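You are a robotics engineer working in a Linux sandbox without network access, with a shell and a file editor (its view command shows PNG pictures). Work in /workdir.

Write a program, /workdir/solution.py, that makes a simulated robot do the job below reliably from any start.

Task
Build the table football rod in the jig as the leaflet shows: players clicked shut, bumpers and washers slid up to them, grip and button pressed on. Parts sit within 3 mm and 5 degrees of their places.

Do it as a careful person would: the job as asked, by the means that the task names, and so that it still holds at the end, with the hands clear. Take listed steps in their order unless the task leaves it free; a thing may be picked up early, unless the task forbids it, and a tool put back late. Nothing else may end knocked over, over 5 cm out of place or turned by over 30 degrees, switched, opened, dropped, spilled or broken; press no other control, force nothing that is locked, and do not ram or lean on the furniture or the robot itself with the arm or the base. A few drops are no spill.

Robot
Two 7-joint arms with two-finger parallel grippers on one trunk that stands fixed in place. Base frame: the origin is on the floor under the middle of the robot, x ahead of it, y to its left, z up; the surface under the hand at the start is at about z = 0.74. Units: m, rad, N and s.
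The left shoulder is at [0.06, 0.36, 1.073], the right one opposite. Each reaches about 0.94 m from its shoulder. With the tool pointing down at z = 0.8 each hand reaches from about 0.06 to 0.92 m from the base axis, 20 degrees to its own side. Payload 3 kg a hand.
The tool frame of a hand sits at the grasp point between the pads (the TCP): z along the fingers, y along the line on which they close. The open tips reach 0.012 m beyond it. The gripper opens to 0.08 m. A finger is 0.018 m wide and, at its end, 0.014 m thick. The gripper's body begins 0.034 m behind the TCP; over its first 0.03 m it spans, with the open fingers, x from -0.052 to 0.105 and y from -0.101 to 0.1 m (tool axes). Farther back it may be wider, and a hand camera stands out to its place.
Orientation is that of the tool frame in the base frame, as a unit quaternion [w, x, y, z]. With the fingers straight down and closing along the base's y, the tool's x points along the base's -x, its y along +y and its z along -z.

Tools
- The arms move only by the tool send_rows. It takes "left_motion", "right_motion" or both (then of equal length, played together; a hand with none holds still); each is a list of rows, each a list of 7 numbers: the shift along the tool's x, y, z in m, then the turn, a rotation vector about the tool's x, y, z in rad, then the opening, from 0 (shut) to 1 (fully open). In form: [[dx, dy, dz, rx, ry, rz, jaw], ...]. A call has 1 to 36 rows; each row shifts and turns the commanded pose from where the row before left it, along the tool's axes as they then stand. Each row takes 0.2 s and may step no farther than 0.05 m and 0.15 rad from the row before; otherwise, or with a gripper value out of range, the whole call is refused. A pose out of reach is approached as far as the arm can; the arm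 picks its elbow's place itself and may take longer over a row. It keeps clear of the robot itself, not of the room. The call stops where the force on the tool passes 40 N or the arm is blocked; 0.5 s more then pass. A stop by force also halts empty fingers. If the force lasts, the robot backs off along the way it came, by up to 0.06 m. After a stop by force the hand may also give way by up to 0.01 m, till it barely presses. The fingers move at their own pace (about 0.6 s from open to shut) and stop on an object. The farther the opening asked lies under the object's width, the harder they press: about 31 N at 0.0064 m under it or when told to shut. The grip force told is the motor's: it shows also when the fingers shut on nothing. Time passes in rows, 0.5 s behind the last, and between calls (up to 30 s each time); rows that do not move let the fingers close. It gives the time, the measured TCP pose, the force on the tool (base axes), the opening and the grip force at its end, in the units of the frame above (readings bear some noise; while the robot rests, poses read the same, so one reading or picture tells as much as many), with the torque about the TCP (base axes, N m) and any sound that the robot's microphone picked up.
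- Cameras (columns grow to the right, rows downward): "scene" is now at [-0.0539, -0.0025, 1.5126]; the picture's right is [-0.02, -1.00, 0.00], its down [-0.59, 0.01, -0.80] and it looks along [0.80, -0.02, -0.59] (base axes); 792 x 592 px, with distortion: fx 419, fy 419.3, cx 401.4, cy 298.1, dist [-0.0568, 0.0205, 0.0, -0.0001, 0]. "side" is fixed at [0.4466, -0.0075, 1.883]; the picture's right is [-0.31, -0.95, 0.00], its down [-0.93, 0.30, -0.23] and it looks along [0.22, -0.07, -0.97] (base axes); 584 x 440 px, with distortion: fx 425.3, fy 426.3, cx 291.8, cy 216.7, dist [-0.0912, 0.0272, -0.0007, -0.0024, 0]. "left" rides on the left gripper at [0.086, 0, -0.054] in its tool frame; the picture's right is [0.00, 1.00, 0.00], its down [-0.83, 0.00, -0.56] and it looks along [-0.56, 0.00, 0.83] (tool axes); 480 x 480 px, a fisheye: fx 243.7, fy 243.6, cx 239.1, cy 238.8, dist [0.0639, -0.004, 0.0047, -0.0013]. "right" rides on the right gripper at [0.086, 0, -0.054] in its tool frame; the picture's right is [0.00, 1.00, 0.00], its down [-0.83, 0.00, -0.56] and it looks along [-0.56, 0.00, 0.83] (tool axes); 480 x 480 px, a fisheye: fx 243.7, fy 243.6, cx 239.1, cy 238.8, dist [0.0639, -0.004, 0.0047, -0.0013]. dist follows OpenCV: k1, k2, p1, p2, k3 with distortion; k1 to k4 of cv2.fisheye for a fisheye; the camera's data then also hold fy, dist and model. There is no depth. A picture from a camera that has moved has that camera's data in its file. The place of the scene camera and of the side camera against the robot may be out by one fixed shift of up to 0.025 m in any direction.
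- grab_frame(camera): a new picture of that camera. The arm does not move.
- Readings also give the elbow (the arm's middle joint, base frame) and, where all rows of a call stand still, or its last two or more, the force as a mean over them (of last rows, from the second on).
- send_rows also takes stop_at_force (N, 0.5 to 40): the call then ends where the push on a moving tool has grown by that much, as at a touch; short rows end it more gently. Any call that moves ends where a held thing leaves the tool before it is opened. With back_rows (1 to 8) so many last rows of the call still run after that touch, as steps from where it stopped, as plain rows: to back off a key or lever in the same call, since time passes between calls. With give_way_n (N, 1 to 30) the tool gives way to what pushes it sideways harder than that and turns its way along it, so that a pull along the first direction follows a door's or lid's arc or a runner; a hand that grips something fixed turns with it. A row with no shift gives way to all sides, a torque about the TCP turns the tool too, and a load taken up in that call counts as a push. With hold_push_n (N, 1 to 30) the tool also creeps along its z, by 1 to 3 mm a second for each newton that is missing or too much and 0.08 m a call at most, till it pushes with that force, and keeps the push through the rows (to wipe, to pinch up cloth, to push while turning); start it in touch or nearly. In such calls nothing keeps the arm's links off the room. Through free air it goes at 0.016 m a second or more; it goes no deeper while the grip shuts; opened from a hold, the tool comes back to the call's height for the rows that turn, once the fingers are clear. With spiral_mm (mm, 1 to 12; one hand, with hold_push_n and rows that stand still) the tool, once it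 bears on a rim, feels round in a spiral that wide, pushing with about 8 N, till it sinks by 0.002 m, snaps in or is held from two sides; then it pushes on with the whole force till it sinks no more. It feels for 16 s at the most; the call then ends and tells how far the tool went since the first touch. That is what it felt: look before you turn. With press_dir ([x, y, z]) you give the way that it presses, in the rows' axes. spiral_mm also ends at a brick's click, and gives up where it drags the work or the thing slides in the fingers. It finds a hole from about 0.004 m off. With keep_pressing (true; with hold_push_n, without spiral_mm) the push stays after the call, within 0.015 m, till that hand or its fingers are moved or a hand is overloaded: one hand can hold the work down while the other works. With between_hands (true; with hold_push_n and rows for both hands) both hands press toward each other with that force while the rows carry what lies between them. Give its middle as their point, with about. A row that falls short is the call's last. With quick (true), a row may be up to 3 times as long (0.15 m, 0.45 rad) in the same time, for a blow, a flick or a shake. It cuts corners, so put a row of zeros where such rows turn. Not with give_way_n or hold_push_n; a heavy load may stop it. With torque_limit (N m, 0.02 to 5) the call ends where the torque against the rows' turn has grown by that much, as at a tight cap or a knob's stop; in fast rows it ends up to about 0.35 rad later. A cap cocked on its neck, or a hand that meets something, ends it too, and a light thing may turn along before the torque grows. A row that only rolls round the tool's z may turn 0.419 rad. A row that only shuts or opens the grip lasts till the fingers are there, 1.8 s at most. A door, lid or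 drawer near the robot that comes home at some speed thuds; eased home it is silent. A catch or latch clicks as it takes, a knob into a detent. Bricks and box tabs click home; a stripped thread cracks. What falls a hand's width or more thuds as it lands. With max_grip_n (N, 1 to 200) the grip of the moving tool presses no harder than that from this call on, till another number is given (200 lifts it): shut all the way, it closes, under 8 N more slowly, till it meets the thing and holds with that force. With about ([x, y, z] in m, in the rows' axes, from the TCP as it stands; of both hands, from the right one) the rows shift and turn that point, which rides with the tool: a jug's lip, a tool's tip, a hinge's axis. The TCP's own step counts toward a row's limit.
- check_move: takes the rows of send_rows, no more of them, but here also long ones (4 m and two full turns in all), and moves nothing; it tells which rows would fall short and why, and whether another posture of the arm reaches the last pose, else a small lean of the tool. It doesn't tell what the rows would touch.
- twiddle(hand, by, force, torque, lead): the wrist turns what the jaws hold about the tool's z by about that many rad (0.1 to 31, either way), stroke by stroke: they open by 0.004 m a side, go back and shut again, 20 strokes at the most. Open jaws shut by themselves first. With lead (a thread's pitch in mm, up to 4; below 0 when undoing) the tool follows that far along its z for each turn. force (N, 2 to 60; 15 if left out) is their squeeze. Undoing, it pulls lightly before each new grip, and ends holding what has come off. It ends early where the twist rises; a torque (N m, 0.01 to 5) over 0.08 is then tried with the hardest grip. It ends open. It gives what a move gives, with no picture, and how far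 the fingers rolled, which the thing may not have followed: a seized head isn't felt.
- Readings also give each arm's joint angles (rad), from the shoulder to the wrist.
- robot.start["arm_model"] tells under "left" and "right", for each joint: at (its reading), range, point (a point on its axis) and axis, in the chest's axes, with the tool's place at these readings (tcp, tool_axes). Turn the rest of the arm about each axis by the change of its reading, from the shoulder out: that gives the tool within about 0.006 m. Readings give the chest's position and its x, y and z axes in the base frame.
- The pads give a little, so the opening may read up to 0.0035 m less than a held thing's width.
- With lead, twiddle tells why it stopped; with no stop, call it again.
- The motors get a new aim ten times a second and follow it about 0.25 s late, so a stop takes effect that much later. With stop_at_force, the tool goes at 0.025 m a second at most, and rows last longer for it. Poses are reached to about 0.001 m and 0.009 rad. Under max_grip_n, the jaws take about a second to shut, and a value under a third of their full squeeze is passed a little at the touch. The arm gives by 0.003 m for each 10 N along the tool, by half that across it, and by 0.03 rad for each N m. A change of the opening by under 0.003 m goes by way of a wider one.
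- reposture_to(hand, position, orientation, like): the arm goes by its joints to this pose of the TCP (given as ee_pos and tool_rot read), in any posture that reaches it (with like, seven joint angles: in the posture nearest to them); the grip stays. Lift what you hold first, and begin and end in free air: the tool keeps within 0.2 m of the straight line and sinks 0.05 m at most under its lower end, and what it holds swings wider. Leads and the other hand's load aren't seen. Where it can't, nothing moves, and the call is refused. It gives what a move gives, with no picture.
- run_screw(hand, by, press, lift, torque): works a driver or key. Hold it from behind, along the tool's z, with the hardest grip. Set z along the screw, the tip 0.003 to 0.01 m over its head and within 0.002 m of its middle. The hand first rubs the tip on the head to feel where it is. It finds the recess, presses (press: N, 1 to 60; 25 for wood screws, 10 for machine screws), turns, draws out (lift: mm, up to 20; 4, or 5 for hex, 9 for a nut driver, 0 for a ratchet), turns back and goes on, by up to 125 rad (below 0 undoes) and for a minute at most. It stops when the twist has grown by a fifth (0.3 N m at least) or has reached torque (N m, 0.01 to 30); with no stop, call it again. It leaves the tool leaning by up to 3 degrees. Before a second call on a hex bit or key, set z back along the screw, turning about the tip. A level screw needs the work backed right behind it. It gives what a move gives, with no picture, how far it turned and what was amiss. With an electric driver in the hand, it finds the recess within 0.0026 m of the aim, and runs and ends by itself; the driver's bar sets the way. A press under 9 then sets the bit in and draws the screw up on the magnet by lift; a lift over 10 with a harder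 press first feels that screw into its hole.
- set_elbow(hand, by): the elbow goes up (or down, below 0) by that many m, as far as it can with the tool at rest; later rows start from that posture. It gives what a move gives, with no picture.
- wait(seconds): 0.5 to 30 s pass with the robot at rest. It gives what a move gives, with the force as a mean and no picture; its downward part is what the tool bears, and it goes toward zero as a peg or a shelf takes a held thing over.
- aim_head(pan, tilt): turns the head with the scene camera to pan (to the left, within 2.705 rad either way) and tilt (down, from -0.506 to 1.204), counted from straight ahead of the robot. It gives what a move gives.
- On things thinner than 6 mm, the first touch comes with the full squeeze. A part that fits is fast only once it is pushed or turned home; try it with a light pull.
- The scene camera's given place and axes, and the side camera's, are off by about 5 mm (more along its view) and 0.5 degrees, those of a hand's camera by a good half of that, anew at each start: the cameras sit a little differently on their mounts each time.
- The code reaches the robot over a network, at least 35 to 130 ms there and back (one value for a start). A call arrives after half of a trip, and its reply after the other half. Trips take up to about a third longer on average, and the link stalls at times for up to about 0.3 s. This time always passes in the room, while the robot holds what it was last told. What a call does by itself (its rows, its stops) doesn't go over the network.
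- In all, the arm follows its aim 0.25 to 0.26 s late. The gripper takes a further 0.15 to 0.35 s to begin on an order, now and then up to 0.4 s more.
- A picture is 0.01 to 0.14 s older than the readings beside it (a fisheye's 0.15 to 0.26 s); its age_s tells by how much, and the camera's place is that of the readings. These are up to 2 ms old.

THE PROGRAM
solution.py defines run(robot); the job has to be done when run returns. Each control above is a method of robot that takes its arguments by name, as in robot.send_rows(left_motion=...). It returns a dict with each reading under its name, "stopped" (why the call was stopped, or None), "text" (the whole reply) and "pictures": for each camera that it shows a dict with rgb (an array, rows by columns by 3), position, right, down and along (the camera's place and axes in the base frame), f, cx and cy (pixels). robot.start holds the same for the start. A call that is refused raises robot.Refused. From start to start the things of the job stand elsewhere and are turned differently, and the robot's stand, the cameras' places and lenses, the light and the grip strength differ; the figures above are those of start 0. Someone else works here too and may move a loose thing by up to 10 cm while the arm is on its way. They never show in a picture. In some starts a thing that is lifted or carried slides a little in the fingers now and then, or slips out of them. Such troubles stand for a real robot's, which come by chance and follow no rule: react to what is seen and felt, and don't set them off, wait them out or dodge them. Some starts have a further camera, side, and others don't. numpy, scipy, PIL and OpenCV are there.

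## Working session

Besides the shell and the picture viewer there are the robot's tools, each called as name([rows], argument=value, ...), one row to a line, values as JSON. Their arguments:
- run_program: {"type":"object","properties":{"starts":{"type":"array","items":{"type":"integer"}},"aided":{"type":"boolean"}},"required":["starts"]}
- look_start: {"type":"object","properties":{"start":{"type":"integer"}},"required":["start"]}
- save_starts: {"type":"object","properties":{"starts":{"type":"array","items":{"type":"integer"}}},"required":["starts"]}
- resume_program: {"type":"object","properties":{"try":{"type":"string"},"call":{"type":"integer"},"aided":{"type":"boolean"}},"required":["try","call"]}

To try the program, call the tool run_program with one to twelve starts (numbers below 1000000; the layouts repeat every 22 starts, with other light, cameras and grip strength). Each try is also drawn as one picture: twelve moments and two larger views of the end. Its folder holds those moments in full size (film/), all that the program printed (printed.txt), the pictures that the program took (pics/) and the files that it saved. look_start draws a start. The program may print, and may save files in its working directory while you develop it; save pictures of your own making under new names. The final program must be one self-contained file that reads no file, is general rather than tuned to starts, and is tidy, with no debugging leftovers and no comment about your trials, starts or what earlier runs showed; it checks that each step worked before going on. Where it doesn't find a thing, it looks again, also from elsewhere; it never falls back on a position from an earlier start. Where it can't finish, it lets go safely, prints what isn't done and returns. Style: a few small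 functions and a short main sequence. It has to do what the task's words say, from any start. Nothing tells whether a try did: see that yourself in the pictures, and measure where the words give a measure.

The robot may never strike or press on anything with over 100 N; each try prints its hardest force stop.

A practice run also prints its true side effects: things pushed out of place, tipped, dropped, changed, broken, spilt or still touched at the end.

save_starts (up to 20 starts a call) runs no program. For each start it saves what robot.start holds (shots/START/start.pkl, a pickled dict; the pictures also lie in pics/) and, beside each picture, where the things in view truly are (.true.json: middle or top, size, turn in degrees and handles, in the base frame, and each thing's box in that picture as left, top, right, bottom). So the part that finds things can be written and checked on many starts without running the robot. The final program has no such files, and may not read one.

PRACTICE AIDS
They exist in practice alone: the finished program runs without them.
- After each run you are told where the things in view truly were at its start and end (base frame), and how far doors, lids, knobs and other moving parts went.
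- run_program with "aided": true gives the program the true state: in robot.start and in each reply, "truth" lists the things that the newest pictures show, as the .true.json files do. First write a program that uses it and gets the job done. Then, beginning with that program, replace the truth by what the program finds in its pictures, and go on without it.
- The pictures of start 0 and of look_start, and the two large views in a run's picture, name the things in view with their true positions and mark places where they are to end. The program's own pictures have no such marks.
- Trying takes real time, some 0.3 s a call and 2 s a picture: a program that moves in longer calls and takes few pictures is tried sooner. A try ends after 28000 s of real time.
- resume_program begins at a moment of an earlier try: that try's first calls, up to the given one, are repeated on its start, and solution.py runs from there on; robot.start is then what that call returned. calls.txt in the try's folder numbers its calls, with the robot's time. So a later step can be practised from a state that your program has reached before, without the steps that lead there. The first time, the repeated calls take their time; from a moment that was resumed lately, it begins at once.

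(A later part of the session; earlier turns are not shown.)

```bash
cd /workdir && cat src/a_motion.py src/b_vision.py
```

```text
"""Builds the table football rod in its jig with two arms, guided by the hand cameras and by feel.

Lengths are in mm, angles in degrees and poses 4 x 4 matrices in the base frame.
"""
import functools
import itertools
from collections import namedtuple

import cv2
import numpy as np
from scipy.spatial.transform import Rotation

X, Y, Z = np.eye(3)


class Trouble(Exception):
    """A step did not work."""


# ---------------------------------------------------------------- poses

def pose(place=(0, 0, 0), turn=(0, 0, 0)):
    """The pose with this place and rotation vector."""
    T = np.eye(4)
    T[:3, :3], T[:3, 3] = Rotation.from_rotvec(np.radians(turn)).as_matrix(), place
    return T


def shift(x=0.0, y=0.0, z=0.0):
    return pose((x, y, z))


def spin(axis, degrees):
    return pose(turn=axis * degrees)


def raised(T, by):
    return shift(z=by) @ T


def inv(T):
    return np.linalg.inv(T)


def apply(T, points):
    return np.asarray(points) @ T[:3, :3].T + T[:3, 3]


def turn_of(T):
    return np.degrees(Rotation.from_matrix(T[:3, :3]).as_rotvec())


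def moved(T, by, turn=(0, 0, 0)):
    """T shifted and turned about its own origin, both in base axes."""
    return pose(T[:3, 3] + by, turn) @ pose(-T[:3, 3]) @ T


def heading(T):
    return np.degrees(np.arctan2(T[1, 0], T[0, 0]))


def wrap(degrees):
    return (degrees + 180) % 360 - 180


def norm(v):
    return np.linalg.norm(v, axis=-1)


def unit(v):
    return v / (norm(v)[..., None] + 1e-12)


def close(A, B, distance, angle):
    return norm((A - B)[:3, 3]) < distance and norm(turn_of(inv(A) @ B)) < angle


DOWN = spin(Y, 180)


def hand(x=0.0, y=0.0, z=0.0, yaw=0.0, lean=0.0):
    """A tool pose with the fingers down, turned by yaw and then leaning so that they point ahead."""
    return shift(x, y, z) @ spin(Y, -lean) @ spin(Z, yaw) @ DOWN


# ---------------------------------------------------------------- the arms

CAMERA = shift(86, 0, -54) @ spin(Y, -34.23) @ spin(Z, 90)


class Arm:
    """One arm: its last reading, its aim and opening, its camera's mount, its load and the load's pose in the hand."""

    def __init__(self, robot, name):
        self.robot, self.name, self.mount = robot, name, CAMERA
        self.side = 1 if name == 'left' else -1
        self.shoulder = 1000 * (np.array(robot.start['chest position']) + robot.start['arm_model'][name]['point'][0])
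        self.load, self.held, self.snapped = None, None, False
        self.read(robot.start)
        self.aim, self.opening = self.pose, self.width

    def read(self, reply):
        w, x, y, z = reply[self.name + '_tool_rot']
        turn = np.degrees(Rotation.from_quat([x, y, z, w]).as_rotvec())
        self.pose = pose(1000 * np.array(reply[self.name + '_ee_pos']), turn)
        self.force = np.array(reply[self.name + '_ft_force'])
        self.width = 1000 * reply[self.name + '_width']
        self.snapped |= 'snap' in reply['text'].partition('heard:')[2].split('\n')[0]
        self.reply = reply

    def mid_yaw(self, T):
        """The yaw at which the last wrist joint stands in the middle of its range."""
        out = T[:3, 3] - 207 * T[:3, 2] - self.shoulder
        return np.degrees(np.arctan2(out[1], out[0])) - 45 * self.side

    def split(self, T):
        """A tool pose as place, lean (a level rotation vector) and yaw within the wrist's range."""
        axis = np.cross(-Z, T[:3, 2])
        lean = unit(axis) * np.degrees(np.arctan2(norm(axis), -T[2, 2]))
        middle = self.mid_yaw(T)
        return np.r_[T[:3, 3], lean, middle + wrap(heading(pose(turn=-lean) @ T @ DOWN) - middle)]

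    def stretch(self, T):
        """How far the wrist is from the shoulder at this tool pose."""
        out = T[:3, 3] - 207 * T[:3, 2] - self.shoulder
        along = out @ T[:3, 2]
        return np.hypot(along, norm(out - along * T[:3, 2]) - 88)

    def reaches(self, T, spare=0.0):
        return self.stretch(T) < 714 - spare and abs(self.split(T)[6] - self.mid_yaw(T)) < 155


def leg(starts, goals, step):
    """Poses along straight lines, equally many for each arm."""
    ends = {arm: (arm.split(starts[arm]), arm.split(goal)) for arm, goal in goals.items()}
    rows = max(max(norm(b[:3] - a[:3]) / step, (norm(b[3:6] - a[3:6]) + abs(b[6] - a[6])) / 8) for a, b in ends.values())
    return {arm: [pose(s[:3], s[3:6]) @ spin(Z, s[6]) @ DOWN for s in np.linspace(a, b, int(rows) + 2)[1:]]
            for arm, (a, b) in ends.items()}


def play(paths, **options):
    """Sends each arm through its list of poses. Returns why it stopped early, or None."""
    for first in range(0, len(next(iter(paths.values()))), 36):
        motion = {}
        for arm, path in paths.items():
            rows = motion[arm.name + '_motion'] = []
            for T in path[first:first + 36]:
                step, arm.aim = inv(arm.aim) @ T, T
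                rows.append([*(step[:3, 3] / 1000).tolist(), *np.radians(turn_of(step)).tolist(), min(arm.opening / 80, 1.0)])
        reply = arm.robot.send_rows(**motion, **options)
        cut = reply['stopped'] or ('out of reach' if 'out of reach' in reply['text'] else None)
        for arm in paths:
            arm.read(reply)
            if cut or 'hold_push_n' in options:
                arm.aim = arm.pose
        if cut:
            return cut
    return None


def move(*stages, step=40, rest=0, **options):
    """Moves through stages, each a dict of arm: pose, then stands still for some rows."""
    paths = {arm: [arm.aim] for arm in stages[0]}
    for goals in stages:
        for arm, poses in leg({arm: path[-1] for arm, path in paths.items()}, goals, step).items():
            paths[arm] += poses + poses[-1:]
    return play({arm: path[1:] + path[-1:] * rest for arm, path in paths.items()}, **options)


def go(*stages, **options):
    """A move that has to get to its end."""
    cut = move(*stages, **options)
    if cut:
        raise Trouble(cut)


def settle(goals, within=0.6):
    """Corrects the aim until the measured poses are within so many mm and degrees of the goals."""
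    for gain in (1.0, 0.6, 0.5):
        if all(close(arm.pose, goal, within, within) for arm, goal in goals.items()):
            return
        go({arm: moved(arm.aim, gain * (goal[:3, 3] - arm.pose[:3, 3]), gain * turn_of(goal @ inv(arm.pose)))
            for arm, goal in goals.items()})


def set_jaws(arms, opening):
    """Opens or shuts the fingers and waits for them."""
    for arm in arms:
        arm.opening = opening
    return play({arm: [arm.aim] * 6 for arm in arms})


# ---------------------------------------------------------------- pictures

RED, DARK, WHITE, BROWN, YELLOW, BLUE = range(6)


def likeness(rgb):
    """How much a pixel looks like each of the colours; a step of 1 is a clear edge."""
    r, g, b = np.moveaxis(rgb + 10, -1, 0)
    top, low = np.maximum(np.maximum(r, g), b), np.minimum(np.minimum(r, g), b)
    return np.stack([np.minimum((2 * r - 2.6 * g + 0.6 * b) / (r + g), 0.8) / 0.22, -np.log(top) / 0.25,
                     low / top / 0.14 + np.log(top) / 0.6, (r - g) / (r + g) / 0.05, (g - b) / (g + b) / 0.15], -1)


def shades(rgb, light):
    """How surely each pixel has each of the colours, from 0 to 1."""
    r, g, b = np.moveaxis(rgb + 10, -1, 0)
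    redder, greener, bright = (r - g) / (r + g), (g - b) / (g + b), rgb.max(-1) / light
    lit = (bright - 0.4) / 0.2
    return np.clip([(redder - 0.2) / 0.2, 1 - lit, np.minimum((0.1 - np.hypot(redder + 0.02, greener)) / 0.04, lit - 0.7),
                    np.minimum((0.08 - abs(redder - 0.2)) / 0.04, greener / 0.1), np.minimum(greener / 0.1 - 2.5, (0.2 - redder) / 0.05),
                    np.minimum(-(redder + greener) / 0.05 - 2, lit + 0.5)], 0, 1)


class View:
    """A picture from a hand camera, with the tool pose at which it was taken."""

    def __init__(self, arm):
        picture = arm.robot.grab_frame(camera=arm.name)['pictures'][arm.name]
        self.arm, self.width = arm, arm.width
        self.rgb = np.asarray(picture['rgb'], np.float32)
        self.light = np.percentile(self.rgb.max(2), 75)
        self.focal, self.centre = np.array([picture['f'], picture['fy']]), np.array([picture['cx'], picture['cy']])
        self.lens = np.r_[picture['dist'][::-1], 1]
        axes = Rotation.from_matrix(np.transpose([picture[name] for name in ('right', 'down', 'along')])).as_matrix()
        self.tool = arm.pose.copy()
        self.tool[:3, :3] = axes @ CAMERA[:3, :3].T

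    @property
    def camera(self):
        return self.tool @ self.arm.mount

    def project(self, points):
        """The pixels of points given in the camera's frame."""
        angle = np.arctan2(norm(points[..., :2]), points[..., 2])
        return unit(points[..., :2]) * (angle * np.polyval(self.lens, angle ** 2))[..., None] * self.focal + self.centre

    def on_level(self, pixels, z):
        """The points at height z that these pixels show."""
        flat = (pixels - self.centre) / self.focal
        angle = norm(flat)
        for _ in range(10):
            angle = norm(flat) / np.polyval(self.lens, angle ** 2)
        rays = np.c_[unit(flat) * np.sin(angle)[:, None], np.cos(angle)] @ self.camera[:3, :3].T
        return self.camera[:3, 3] + rays * ((z - self.camera[2, 3]) / np.minimum(rays[:, 2], -0.05))[:, None]

    def shows(self, points):
        """Which points are near, in the picture, and hidden neither by the fingers nor by the gripper's body."""
        local, eye = apply(inv(self.tool), points), self.arm.mount[:3, 3]
        seen = apply(inv(self.arm.mount), local)
        clear = (norm(seen) < 450) & (unit(seen)[..., 2] > 0.47) & (abs(self.project(seen) - self.rgb.shape[0] / 2) < 232).all(-1)
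        for x, low, inner in (27, -35, 0), (10, 11, self.width / 2 + 1.5), (-10, 11, self.width / 2 + 1.5):
            passing = eye + (local - eye) * ((eye[0] - x) / np.maximum(eye[0] - local[..., 0], 1e-6))[..., None]
            clear &= (local[..., 0] > x) | (passing[..., 2] > low) | (abs(passing[..., 1]) < inner)
        return clear

    def sample(self, pixels):
        return cv2.remap(self.rgb, pixels.astype(np.float32), None, cv2.INTER_LINEAR)

    def shades_at(self, points):
        """The shades at a two-dimensional array of points; none where they are hidden."""
        return shades(self.sample(self.project(apply(inv(self.camera), points))), self.light) * self.shows(points)

    def edges(self, outline, T):
        """The visible edge points of an outline at pose T: in the camera's frame, as pixels, their normals, colours."""
        to_camera = inv(self.camera) @ T
        edge = outline(inv(to_camera)[:3, 3])
        edge = edge[self.shows(apply(T, edge[:, :3]))]
        points = apply(to_camera, edge[:, :3])
        pixels = self.project(points)
        along, out = (self.project(apply(to_camera, edge[:, :3] + 0.1 * edge[:, k:k + 3])) - pixels for k in (3, 6))
        normals = unit(along[:, ::-1] * [1, -1])
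        return points, pixels, normals * np.sign((normals * out).sum(1))[:, None], edge[:, 9].astype(int)

    def misses(self, pixels, normals, colours, reach):
        """How many pixels outward the picture's edges lie, and where there is an edge at all."""
        steps, rows = np.arange(-reach - 2.5, reach + 2.6, 0.5), np.arange(len(pixels))
        lines = pixels[:, None] + steps[:, None] * normals[:, None]
        rgb = sum(self.sample(lines + k * (normals[:, ::-1] * [1, -1])[:, None]) for k in (-1, 0, 1)) / 3
        like = likeness(rgb)[rows, :, colours]
        drops = like[:, 2:-8] - like[:, 8:-2]
        best = np.argmax(drops * (1 - 0.4 * abs(steps[5:-5]) / reach), 1)
        window = rgb[rows[:, None], best[:, None] + np.arange(11)]
        slope = np.maximum((np.diff(window, axis=1) * (window[:, 9] - window[:, 1])[:, None]).sum(2), 0) ** 2 + 1e-6
        return steps[best] + slope @ (0.25 + 0.5 * np.arange(10)) / slope.sum(1), drops[rows, best] > 1


def fit(outline, views, guess, slack, reaches=(6, 4, 2, 2), axes=np.eye(3), calibrate=()):
    """Moves a pose until its outline lies on the pictures' edges. Returns it, and the share of the outline found.

    slack tells how far the guess may be off along and about the axes. The camera mounts of the arms to calibrate move too.
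    """
    T, stiffness = guess, 1 / np.r_[slack, [4, 4, 4, 0.5, 0.5, 0.5] * len(calibrate)] ** 2
    for reach in reaches:
        rows, count = [np.zeros((0, len(stiffness) + 1))], 0
        for view in views:
            points, pixels, normals, colours = view.edges(outline, T)
            if len(points):
                miss, found = view.misses(pixels, normals, colours, reach)
                slope = ((view.project(points[:, None] + 0.01 * np.eye(3)) - pixels[:, None]) * normals[:, None]).sum(2) * 100
                along, levers = slope @ view.camera[:3, :3].T @ axes, (apply(view.camera, points) - T[:3, 3]) @ axes
                mounts = [np.c_[-slope, np.radians(np.cross(slope, points))] * (arm is view.arm) for arm in calibrate]
                rows.append(np.column_stack([miss, along, np.radians(np.cross(levers, along)), *mounts])[found])
                count += len(points)
        misses, slopes, step = np.vstack(rows)[:, 0], np.vstack(rows)[:, 1:], 0 * stiffness
        remounts = [np.r_[D[:3, 3], turn_of(D)] for D in (inv(CAMERA) @ arm.mount for arm in calibrate)]
        strayed = np.concatenate([(T - guess)[:3, 3] @ axes, turn_of(T @ inv(guess)) @ axes, *remounts])
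        for scale in reach * np.array([0.6, 0.4, 0.25, 0.18, 0.18]):
            weighted = slopes.T / (scale ** 2 + (misses - slopes @ step) ** 2) / 4
            step = np.linalg.solve(weighted @ slopes + np.diag(stiffness), weighted @ misses - stiffness * strayed)
        T = moved(T, axes @ step[:3], axes @ step[3:6])
        for arm, change in zip(calibrate, step[6:].reshape(-1, 2, 3)):
            arm.mount = arm.mount @ pose(*change)
    return T, np.sum(abs(misses - slopes @ step) < 1) / max(count, 15)


# ---------------------------------------------------------------- outlines

def edge(points, along, out, colour):
    """Rows of point, direction, direction away from the colour, and colour."""
    return np.c_[points, np.broadcast_to(along, points.shape), np.broadcast_to(out, points.shape), [colour] * len(points)]


def line(a, b, out, colour, spacing=2.5):
    a, b = np.array(a, float), np.array(b, float)
    return edge(np.linspace(a, b, int(norm(b - a) / spacing) + 3)[1:-1], unit(b - a), out, colour)


RAYS = np.array([[np.cos(a), 0, np.sin(a)] for a in np.radians(np.arange(5, 360, 10))])


def band(eye, y, radius, out, colour):
    """The visible half of a colour's border round the y axis."""
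    return edge(RAYS * radius + Y * y, np.cross(RAYS, Y), out * Y, colour)[RAYS @ unit(eye - Y * y) > 0.3]


def flanks(eye, y0, y1, radius, colour):
    """The two straight borders of a cylinder along the y axis."""
    towards, spread = np.arctan2(eye[2], eye[0]), np.arccos(min(radius / np.hypot(eye[0], eye[2]), 1))
    outs = [np.array([np.cos(a), 0, np.sin(a)]) for a in (towards - spread, towards + spread)]
    return np.vstack([line(out * radius + Y * y0, out * radius + Y * y1, out, colour, 3) for out in outs])


def drum(eye, y0, y1, radius, colour):
    """The silhouette of a cylinder along the y axis."""
    rims = [edge(RAYS * radius + Y * y, np.cross(RAYS, Y), RAYS + out * Y, colour)[(RAYS @ eye > radius) != (out * (eye[1] - y) > 0)]
            for y, out in ((y0, -1), (y1, 1))]
    return np.vstack(rims + [flanks(eye, y0, y1, radius, colour)])


def jig_outline(eye):
    """The dark figures on the floors of the three nests, from the rod's axis over the middle one."""
    head = RAYS[::2][:, [0, 2, 1]]
    figure = [edge(head * 10.65 + X * 29.4, np.cross(head, Z), head, DARK), line((15.6, -8, 0), (15.6, 8, 0), X, DARK)]
    for side in (-1, 1):
        for x0, x1, half in (-79, -68.6, 9.3), (-68.6, -44, 7.65), (-42, -24.15, 12.35), (-24.15, 15.6, 15.05):
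            figure.append(line((x0, side * half, 0), (x1, side * half, 0), side * Y, DARK, 3.5))
        figure.append(line((-44, side * 7.65, 0), (-44, side * 12.35, 0), -X, DARK))
    figures = np.vstack([np.vstack(figure) + np.r_[0, y, -13, np.zeros(7)] for y in (-170, 0, 170)])
    return figures[abs(figures[:, 1] - eye[1]) < 2 * eye[2] + 30]


def shell_outline(eye, back):
    """Half a player, head along x, from the middle of its thickness at the groove. back is +1 if its back is up."""
    seen = np.array([eye[0], eye[1], back * eye[2] + 6.5])

    def border(axis, out, wall, span, thick, colour, joint=0.0):
        """The silhouette of a wall that is sharp at the mating face (depth 0) and rounded at the back."""
        section = [(0, joint), (0, thick - 2.5), (0.75, thick - 0.75), (2.5, thick)] if seen[2] > 0 or not joint else [(0, 0)]
        inset, depth = max(section, key=lambda c: (out * (wall - seen[axis]) - c[0]) / (abs(seen[2] - c[1]) + 1e-6))
        ends = [np.r_[np.roll([wall - out * inset, along], axis), back * (depth - 6.5)] for along in span]
        return line(*ends, out * np.eye(3)[axis], colour)

    lines = [border(0, -1, -85.8, (-8, 8), 12.6, DARK), border(0, 1, -70, (-7, 7), 12.6, DARK, 6.5),
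             border(0, -1, -44, (-7, 7), 12.6, WHITE, 8), border(0, 1, -24, (-11, 11), 12.6, WHITE, 10)]
    for side in (-1, 1):
        lines.append(border(0, 1, 16, (9 * side, 15 * side), 13, RED))
        for span, half, thick, colour in (((-84, -72), 11, 12.6, DARK), ((-67, -47), 9, 8.7, RED), ((-42, -26), 14, 12.6, WHITE),
                                          ((-23, -8), 16.9, 13, RED), ((8, 15), 16.9, 13, RED)):
            lines.append(border(1, side, side * half, span, thick, colour))
    return np.vstack(lines)


def pegged_outline(eye):
    return shell_outline(eye, -1)


def striped_outline(eye):
    stripes = [line((-19, y + 2.2 * side, 6.4), (11, y + 2.2 * side, 6.4), side * Y, WHITE, 6) for y in (-8, 0, 8) for side in (-1, 1)]
    ends = [line((x, y - 1, 6.4), (x, y + 1, 6.4), out * X, WHITE) for y in (-8, 0, 8) for x, out in ((-21.1, -1), (13.4, 1))]
    return np.vstack([shell_outline(eye, 1)] + (stripes + ends if eye[2] > 10 else []))


def bumper_outline(eye):
    return drum(eye, -11.65, 11.65, 14.75, DARK)


def washer_outline(eye):
    """The washer's silhouette, and the gap that is seen through its bore."""
    bore = [edge(RAYS * 7.15 + Y * y, np.cross(RAYS, Y), -RAYS, WHITE)[RAYS @ eye * eye[1] * y > (eye[0] ** 2 + eye[2] ** 2) / 2]
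            for y in (-1.9, 1.9)]
    return np.vstack([drum(eye, -2.7, 2.7, 14.8, WHITE)] + bore)


def grip_outline(eye):
    """The grip, with its rings and its bore towards +y."""
    rings = [band(eye, y + out, 14.4, out, DARK) for y in (24.1, 30, 35.9) for out in (-1, 1)]
    return np.vstack([drum(eye, -47.7, 47.7, 14.4, BROWN)] + rings)


def button_outline(eye):
    """The button's head, with the stem towards +y."""
    return drum(eye, -5.75, 5.75, 13.1, RED)


def rod_outline(eye):
    """The rod's yellow band, from its middle; the rod runs along +y."""
    return np.vstack([flanks(eye, -19, 19, 6.8, YELLOW), band(eye, -20.25, 6.8, -1, YELLOW), band(eye, 20.25, 6.8, 1, YELLOW)])
```

```bash
cd /workdir && cat src/c_search.py src/d_plan.py
```

```text
# ---------------------------------------------------------------- the kit

class Kind:
    """A sort of part. marks are (x, y, z, colour, weight); stances are its likely poses over the table."""

    def __init__(self, name, outline, marks, low, high, stances, least):
        self.name, self.outline, self.marks, self.stances, self.least = name, outline, np.array(marks, float), stances, least
        self.low, self.high = np.array(low, float), np.array(high, float)

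    def score(self, seen):
        """The weighted share of the marks that have their colours; seen gives the shade at each mark."""
        weights = self.marks[:, 4]
        return sum(weight * shade for weight, shade in zip(weights, seen)) / weights.clip(0).sum()

    def resembles(self, view, T):
        return self.score(view.shades_at(apply(T, self.marks[None, :, :3]))[self.marks[:, 3].astype(int), 0, range(len(self.marks))])


def lying(*heights):
    return [shift(z=z) for z in heights]


def flat(*heights):
    return [shift(z=z) @ spin(X, 90) for z in heights]


def ring_marks(colour, radius, *ys):
    top = [(*ray * radius + Y * y, colour, 1) for ray in RAYS[3:15:3] for y in ys]
    return top + [(x, 0, 0, colour, -2 * len(ys)) for x in (-24, 24)]


BODY = [(-78, 0, 6, DARK, 2), (-62, 0, 3, RED, 1), (-50, 0, 3, RED, 1), (-34, -8, 6, WHITE, 1), (-34, 8, 6, WHITE, 1), (29, 0, 5, DARK, -1)]
CHEST = [(x, y, 6.4) for x in (-16, 11) for y in (-8, 0, 8)]
SHELL = (-86, -17, -6.5), (40, 17, 6.5), lying(6.5, 18.5, 46.5), 0.6
PEGGED = Kind('pegged shell', pegged_outline, BODY + [(*p, RED, 0.7) for p in CHEST], *SHELL)
STRIPED = Kind('striped shell', striped_outline, BODY + [(*p, RED, -0.5) for p in CHEST], *SHELL)
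BUMPER = Kind('bumper', bumper_outline, ring_marks(DARK, 11, -7, 7), (-15, -12, -15), (15, 12, 15), lying(22, 15) + flat(12, 24), 0.55)
WASHER = Kind('washer', washer_outline, ring_marks(WHITE, 13, 0), (-15, -3.5, -15), (15, 3.5, 15), lying(22, 15) + flat(3, 15), 0.5)
GRIP = Kind('grip', grip_outline, ring_marks(BROWN, 10, -43, -14, 14, 43), (-14.5, -48, -14.5), (14.5, 48, 14.5),
            lying(22, 14.5), 0.45)
BUTTON = Kind('button', button_outline, ring_marks(RED, 10, -2, 2), (-13, -6, -13), (13, 14, 13), lying(21, 13) + flat(6, 18), 0.5)
ROD = Kind('rod', rod_outline, [(x, y, 0, YELLOW, weight) for y in (-16, 0, 16) for x, weight in ((0, 1), (-12, -0.5), (12, -0.5))]
           + [(0, 32, 0, YELLOW, -1), (0, 50, 0, BLUE, -1), (0, 80, 0, BLUE, -1)], (-7, -25, -7), (7, 645, 7), lying(37, 53), 0.55)
JIG = Kind('jig', jig_outline, [(x, y + side, -13, DARK, weight) for y in (-170, 0, 170) for x, side, weight in
                                ((-70, 0, 1), (-10, -9, 1), (-10, 9, 1), (29, 0, 1), (-60, -14, -1), (-60, 14, -1), (-85, 0, -1))],
           (-100, -235, -53), (52, 235, -41), lying(53), 0.4)
SHELLS, RINGS, PRESSED = (PEGGED, STRIPED), (BUMPER, WASHER), (GRIP, BUTTON)
KIT = {PEGGED: 3, STRIPED: 3, ROD: 1, GRIP: 1, BUMPER: 2, WASHER: 2, BUTTON: 1}


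# ---------------------------------------------------------------- finding things

CELL = 2
GRID = np.moveaxis(np.mgrid[-170:370:CELL, -360:360:CELL, 0:1], 0, -1)[:, :, 0]


def guesses(kind, view, stance, count=10):
    """The poses at which the colours in one picture suit a kind best."""
    marks = apply(stance, kind.marks[:, :3])
    middle = marks.mean(0)
    points = GRID + np.r_[view.camera[:2, 3], middle[2]]
    seen = [cv2.blur(shade, (2, 2)) for shade in view.shades_at(points).astype(np.float32)]
    table = np.argwhere(cv2.blur(seen[BLUE], (5, 5)) > 0.9)[:, ::-1]
    if len(table) == 0:
        return
    table = cv2.fillConvexPoly(np.zeros(GRID.shape[:2], np.float32), cv2.convexHull(table), 1)
    turns = np.arange(0, 360, np.clip(400 / norm(marks - middle).max(), 2, 20).round())
    steps = np.round([apply(spin(Z, turn), marks - middle)[:, :2] / CELL for turn in turns]).astype(int)
    scores = np.array([kind.score(np.roll(seen[int(c)], -s, (0, 1)) for c, s in zip(kind.marks[:, 3], step)) for step in steps]) * table
    for _ in range(count):
        k, i, j = np.unravel_index(scores.argmax(), scores.shape)
        if scores[k, i, j] < 0.45:
            return
        yield pose(points[i, j], Z * turns[k]) @ pose(-middle) @ stance
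        scores[abs(wrap(turns - turns[k])) < 35, max(i - 6, 0):i + 7, max(j - 6, 0):j + 7] = 0


def inside(kind, T, points, margin=0.0):
    local = apply(inv(T), points)
    return ((local > kind.low - margin) & (local < kind.high + margin)).all(-1)


def refit(kind, views, guess, slack, axes=np.eye(3)):
    """The best of several fits that begin round the guess."""
    offsets = [0 * Z] + [sign * slack[k] * axes[:, k] for k in range(3) for sign in (-1, 1) if slack[k] > 3]
    fits = [fit(kind.outline, views, moved(guess, offset), slack, (5, 4, 3, 2), axes) for offset in offsets]
    T = max(fits, key=lambda f: f[1] - norm((f[0] - guess)[:3, 3]) / 200)[0]
    return fit(kind.outline, views, T, slack, (3, 2, 2), axes)


def verify(kind, views, guess):
    """How well the pictures bear out a part near this pose (0 if they do not), and its measured pose."""
    T, share = refit(kind, views, guess, [3, 5, 3, 0.3, 0.3, 5], spin(Z, heading(guess))[:3, :3])
    looks = [kind.resembles(view, T) for view in views if view.shows(T[:3, 3])] or [0]
    return (share + max(looks) + 0.05 * len(looks)) * (share > kind.least and np.mean(looks) > 0.4), T


def search(kind, views, table, count, known=()):
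    """The poses of up to so many parts of a kind, apart from the known parts (kind, pose)."""
    found = []
    for stance in kind.stances:
        fits = []
        for view in views if len(found) < count else ():
            for guess in guesses(kind, view, shift(z=table) @ stance):
                ray = guess[:3, 3] + np.arange(-30, 31, 5)[:, None] * unit((view.camera - guess)[:3, 3])
                taken = any(inside(k, P, ray, 1).any() for k, P in known) or any(score and close(guess, P, 10, 20) for score, P in fits)
                if guess[0, 3] < 960 and not taken:
                    T = fit(kind.outline, [view], guess, [5, 5, 0.1, 0.1, 0.1, 10], (5, 4, 3))[0]
                    if kind.resembles(view, T) > 0.55:
                        fits.append(verify(kind, views, T))
        for score, T in sorted(fits, key=lambda f: -f[0]):
            if score and len(found) < count and not any(inside(kind, P, T[:3, 3], 8) for P in found):
                found.append(T)
    return found


# ---------------------------------------------------------------- room for the gripper

FIXTURES = [((-100, -235, -53), (52, 235, -41)), ((-189, -200, -53), (-151, 200, -45)), ((82, -272, -53), (108, 272, -41)),
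            *(((82, y - 10, -53), (108, y + 10, -14)) for y in (-256, 256)), *(((-92, y - 19, -53), (41, y + 19, -13)) for y in (-170, 0, 170))]


def patch(xs, ys, zs, spacing=4):
    """Points on a slope that spans xs and runs from (ys[0], zs[0]) to (ys[1], zs[1])."""
    count = int(np.hypot(ys[1] - ys[0], zs[1] - zs[0]) / spacing) + 2
    return np.array([(x, y, z) for x in np.linspace(*xs, int((xs[1] - xs[0]) / spacing) + 2)
                     for y, z in zip(np.linspace(*ys, count), np.linspace(*zs, count))])


FINGER = np.vstack([patch((-9.5, 9.5), ys, zs) for ys, zs in (((0, 14), (12, 12)), ((14, 21), (12, -12)), ((21, 31), (-12, -28)))])
PALM = np.vstack([patch((-23, 23), (-102, 102), (-33, -33), 6), patch((-34, 34), (-102, 102), (-42, -42), 8),
                  patch((-54, 106), (-40, 40), (-43, -43), 8)])


@functools.lru_cache
def gripper(opening):
    """Points on the underside of the gripper, in the tool frame."""
    finger = FINGER + Y * opening / 2
    return np.vstack([finger, finger * [1, -1, 1], PALM])


def underside(kind, margin=0.0):
    (x0, y0, _), (x1, y1, _) = kind.low - margin, kind.high + margin
    return patch((x0, x1), (y0, y1), (kind.low[2],) * 2, 6)


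class Relief:
    """The height of the table, the fixtures and some parts (kind, pose), with a margin round each."""

    def __init__(self, jig, parts):
        self.table = jig[2, 3] - 53
        self.heights = np.full((1200, 2400), self.table, np.float32)
        blocks = [(jig, low, high) for low, high in FIXTURES] + [(T, kind.low, kind.high) for kind, T in parts]
        for corners in sorted((apply(T, list(itertools.product(*zip(low, high)))) for T, low, high in blocks), key=lambda c: c[:, 2].max()):
            hull = cv2.convexHull(np.round(corners[:, 1::-1] + [1200, 0]).astype(np.int32))
            cv2.fillConvexPoly(self.heights, hull, corners[:, 2].max())
            cv2.polylines(self.heights, [hull], True, corners[:, 2].max(), 2)

    def overlap(self, points):
        """By how much these points would have to rise to be clear."""
        x, y = np.clip(points[:, :2] + [0.5, 1200.5], 0, [1199, 2399]).astype(int).T
        return (self.heights[x, y] - points[:, 2]).max()

    def admits(self, arm, tool, opening):
        """Whether the arm reaches this pose and the gripper can come straight down to it."""
        return arm.stretch(tool) < 714 and self.overlap(apply(tool, gripper(opening))) < 0.5 and arm.reaches(tool)


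# ---------------------------------------------------------------- ways to hold and move a part

Grasp = namedtuple('Grasp', 'cost tool width opening seats')
Hop = namedtuple('Hop', 'cost arm grasp start end')


def shell_grasps(seating):
    """Across the torso at the place that leaves room in the jig, or across another limb only to move the shell."""
    return [Grasp(cost + abs(tilt) / 10 + yaw / 180 + (16 - room) / 4, hand(x, 0, abs(tilt) / 6 - 5.2, yaw, tilt) @ shift(z=-12), width,
                  width + room, cost == 0)
            for cost, x, width in ((0, seating, 34), (3, -34, 28), (4, 6, 34), (6, -78, 22), (7, 29, 23))
            for room in (16, 8) for yaw in (0, 180) for tilt in (0, 12, -12, 24, -24)]


def round_grasps(along, above, width):
    """Across the axis, high enough to keep the fingertips off the rails of the tray."""
    return [Grasp(2 * (yaw < 0) + abs(pitch) / 5, shift(y=along) @ spin(X, pitch) @ hand(0, 0, above, yaw), width, 46, True)
            for yaw in (90, -90) for pitch in (0, 7, -7)]


GRASPS = {PEGGED: shell_grasps(-12), STRIPED: shell_grasps(-19.5), BUMPER: round_grasps(-3, 5.3, 30), WASHER: round_grasps(-5, 5, 30),
          GRIP: round_grasps(15, 5.3, 29), BUTTON: round_grasps(-3.5, 6.8, 26)}
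ROLLS = [spin(Y, roll) for roll in (0, -5, 5, -9, 9, -14, 14, -20, 20)]


def holds(relief, ways, kind, path, turns=(0,)):
    """The hops, cheapest first, of those ways (arm, grasp) that have room all along a part's path. Round parts may be rolled."""
    rolls, found = ROLLS[:1] if kind in SHELLS else ROLLS, []
    for arm, grasp in ways:
        hops = []
        for (k, roll), turn in itertools.product(enumerate(rolls), turns):
            poses = [T @ spin(Z, turn) @ roll for T in path]
            cost = grasp.cost + k / 4 + max(arm.stretch(poses[-1] @ grasp.tool) - 680, 0) / 15
            if all(cost < hop.cost for hop in hops) and all(relief.admits(arm, T @ grasp.tool, grasp.opening) for T in poses):
                hops = [Hop(cost, arm, grasp, poses[0], poses[-1])]
        found += hops
    return sorted(found, key=lambda hop: hop.cost)


def cheapest(takes, puts):
    """The best hop that takes a part and puts it down with one arm and one grasp, or None."""
    hops = [put._replace(cost=take.cost + put.cost, start=take.start) for take in takes for put in puts
            if take.arm is put.arm and take.grasp is put.grasp]
    return min(hops, key=lambda hop: hop.cost, default=None)


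def free_spots(bench, relief, kind, T, goal):
    """Places on the bare table where a part could lie, as (detour, pose), the shortest detour first."""
    spots, foot = [], underside(kind, 10)
    for x, y, turn in itertools.product(range(535, 800, 10), range(-720, 721, 40), range(0, 360, 45)):
        spot = pose((x, y, relief.table - kind.low[2]), Z * turn)
        if relief.overlap(apply(spot, foot)) < 1 and bench.is_bare(apply(spot, foot)):
            spots.append((norm((spot - T)[:3, 3]) + norm((spot - goal)[:3, 3]), spot))
    return sorted(spots, key=lambda spot: spot[0])


def relay(bench, relief, kind, takes, puts):
    """The best hop to a place on the table from which one of the hops puts can be made, or None."""
    best, ways = None, [(arm, hop.grasp) for arm in bench.arms for hops in (takes, puts) for hop in [h for h in hops if h.arm is arm][:4]]
    for detour, spot in free_spots(bench, relief, kind, takes[0].start, puts[0].end):
        if best and 2 * (takes[0].cost + puts[0].cost) + detour / 100 > best.cost:
            break
        there = holds(relief, ways, kind, [spot])
        first, second = cheapest(takes, there), cheapest(there, puts)
        if first and second and (not best or first.cost + second.cost + detour / 100 < best.cost):
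            best = first._replace(cost=first.cost + second.cost + detour / 100)
    return best


def drag(bench, relief, kind, T):
    """A hop on which the shut fingers press on a shell and slide it to where it can be gripped, or None."""
    presses = [Grasp(0, inv(T) @ hand(*apply(T, (x, 0, 6.5 + lean / 5)), yaw, lean) @ shift(z=-12), 0, 0, False)
               for lean in (0, 12) for x in (-10, -34, 8) for yaw in (0, 90, -90, 45, -45)]
    body = underside(kind)[abs(underside(kind)[:, 1]) < 12]
    for distance, turn in itertools.product(range(30, 181, 30), heading(T) + np.arange(0, 360, 15)):
        path = [moved(T, d * spin(Z, turn)[:3, 0]) for d in np.linspace(0, distance, 7)]
        if max(relief.overlap(apply(P, body)) for P in path[1:]) < 3 and bench.is_bare(apply(path[-1], body)):
            if any(hop.cost < 2 for hop in holds(relief, itertools.product(bench.arms, GRASPS[kind][:10]), kind, path[-1:])):
                for press, arm in itertools.product(presses, bench.arms):
                    if all(relief.admits(arm, P @ press.tool, 0) for P in path):
                        return Hop(0, arm, press, T, path[-1])
    return None


def route(bench, part, path, later=()):
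    """The next hop that brings a part towards the path into its seat, and whether it is the last.

    later are parts (kind, pose) that will be in the way by the time it is seated.
    """
    kind, now, then = part.kind, bench.relief(part), bench.relief(part, later)
    ways, turns = list(itertools.product(bench.arms, GRASPS[kind])), (0, 180) if kind in RINGS else (0,)
    takes = holds(now, ways, kind, [part.pose], turns)
    puts = [hop for hop in holds(then, ways, kind, path) if hop.grasp.seats]
    last = cheapest(holds(then, ways, kind, [part.pose], turns), puts)
    hop = last or (puts and relay(bench, then, kind, takes, puts) if takes else kind in SHELLS and drag(bench, now, kind, part.pose))
    if not hop:
        raise Trouble(f'there is no room to handle the {kind.name}')
    return hop, hop is last
```

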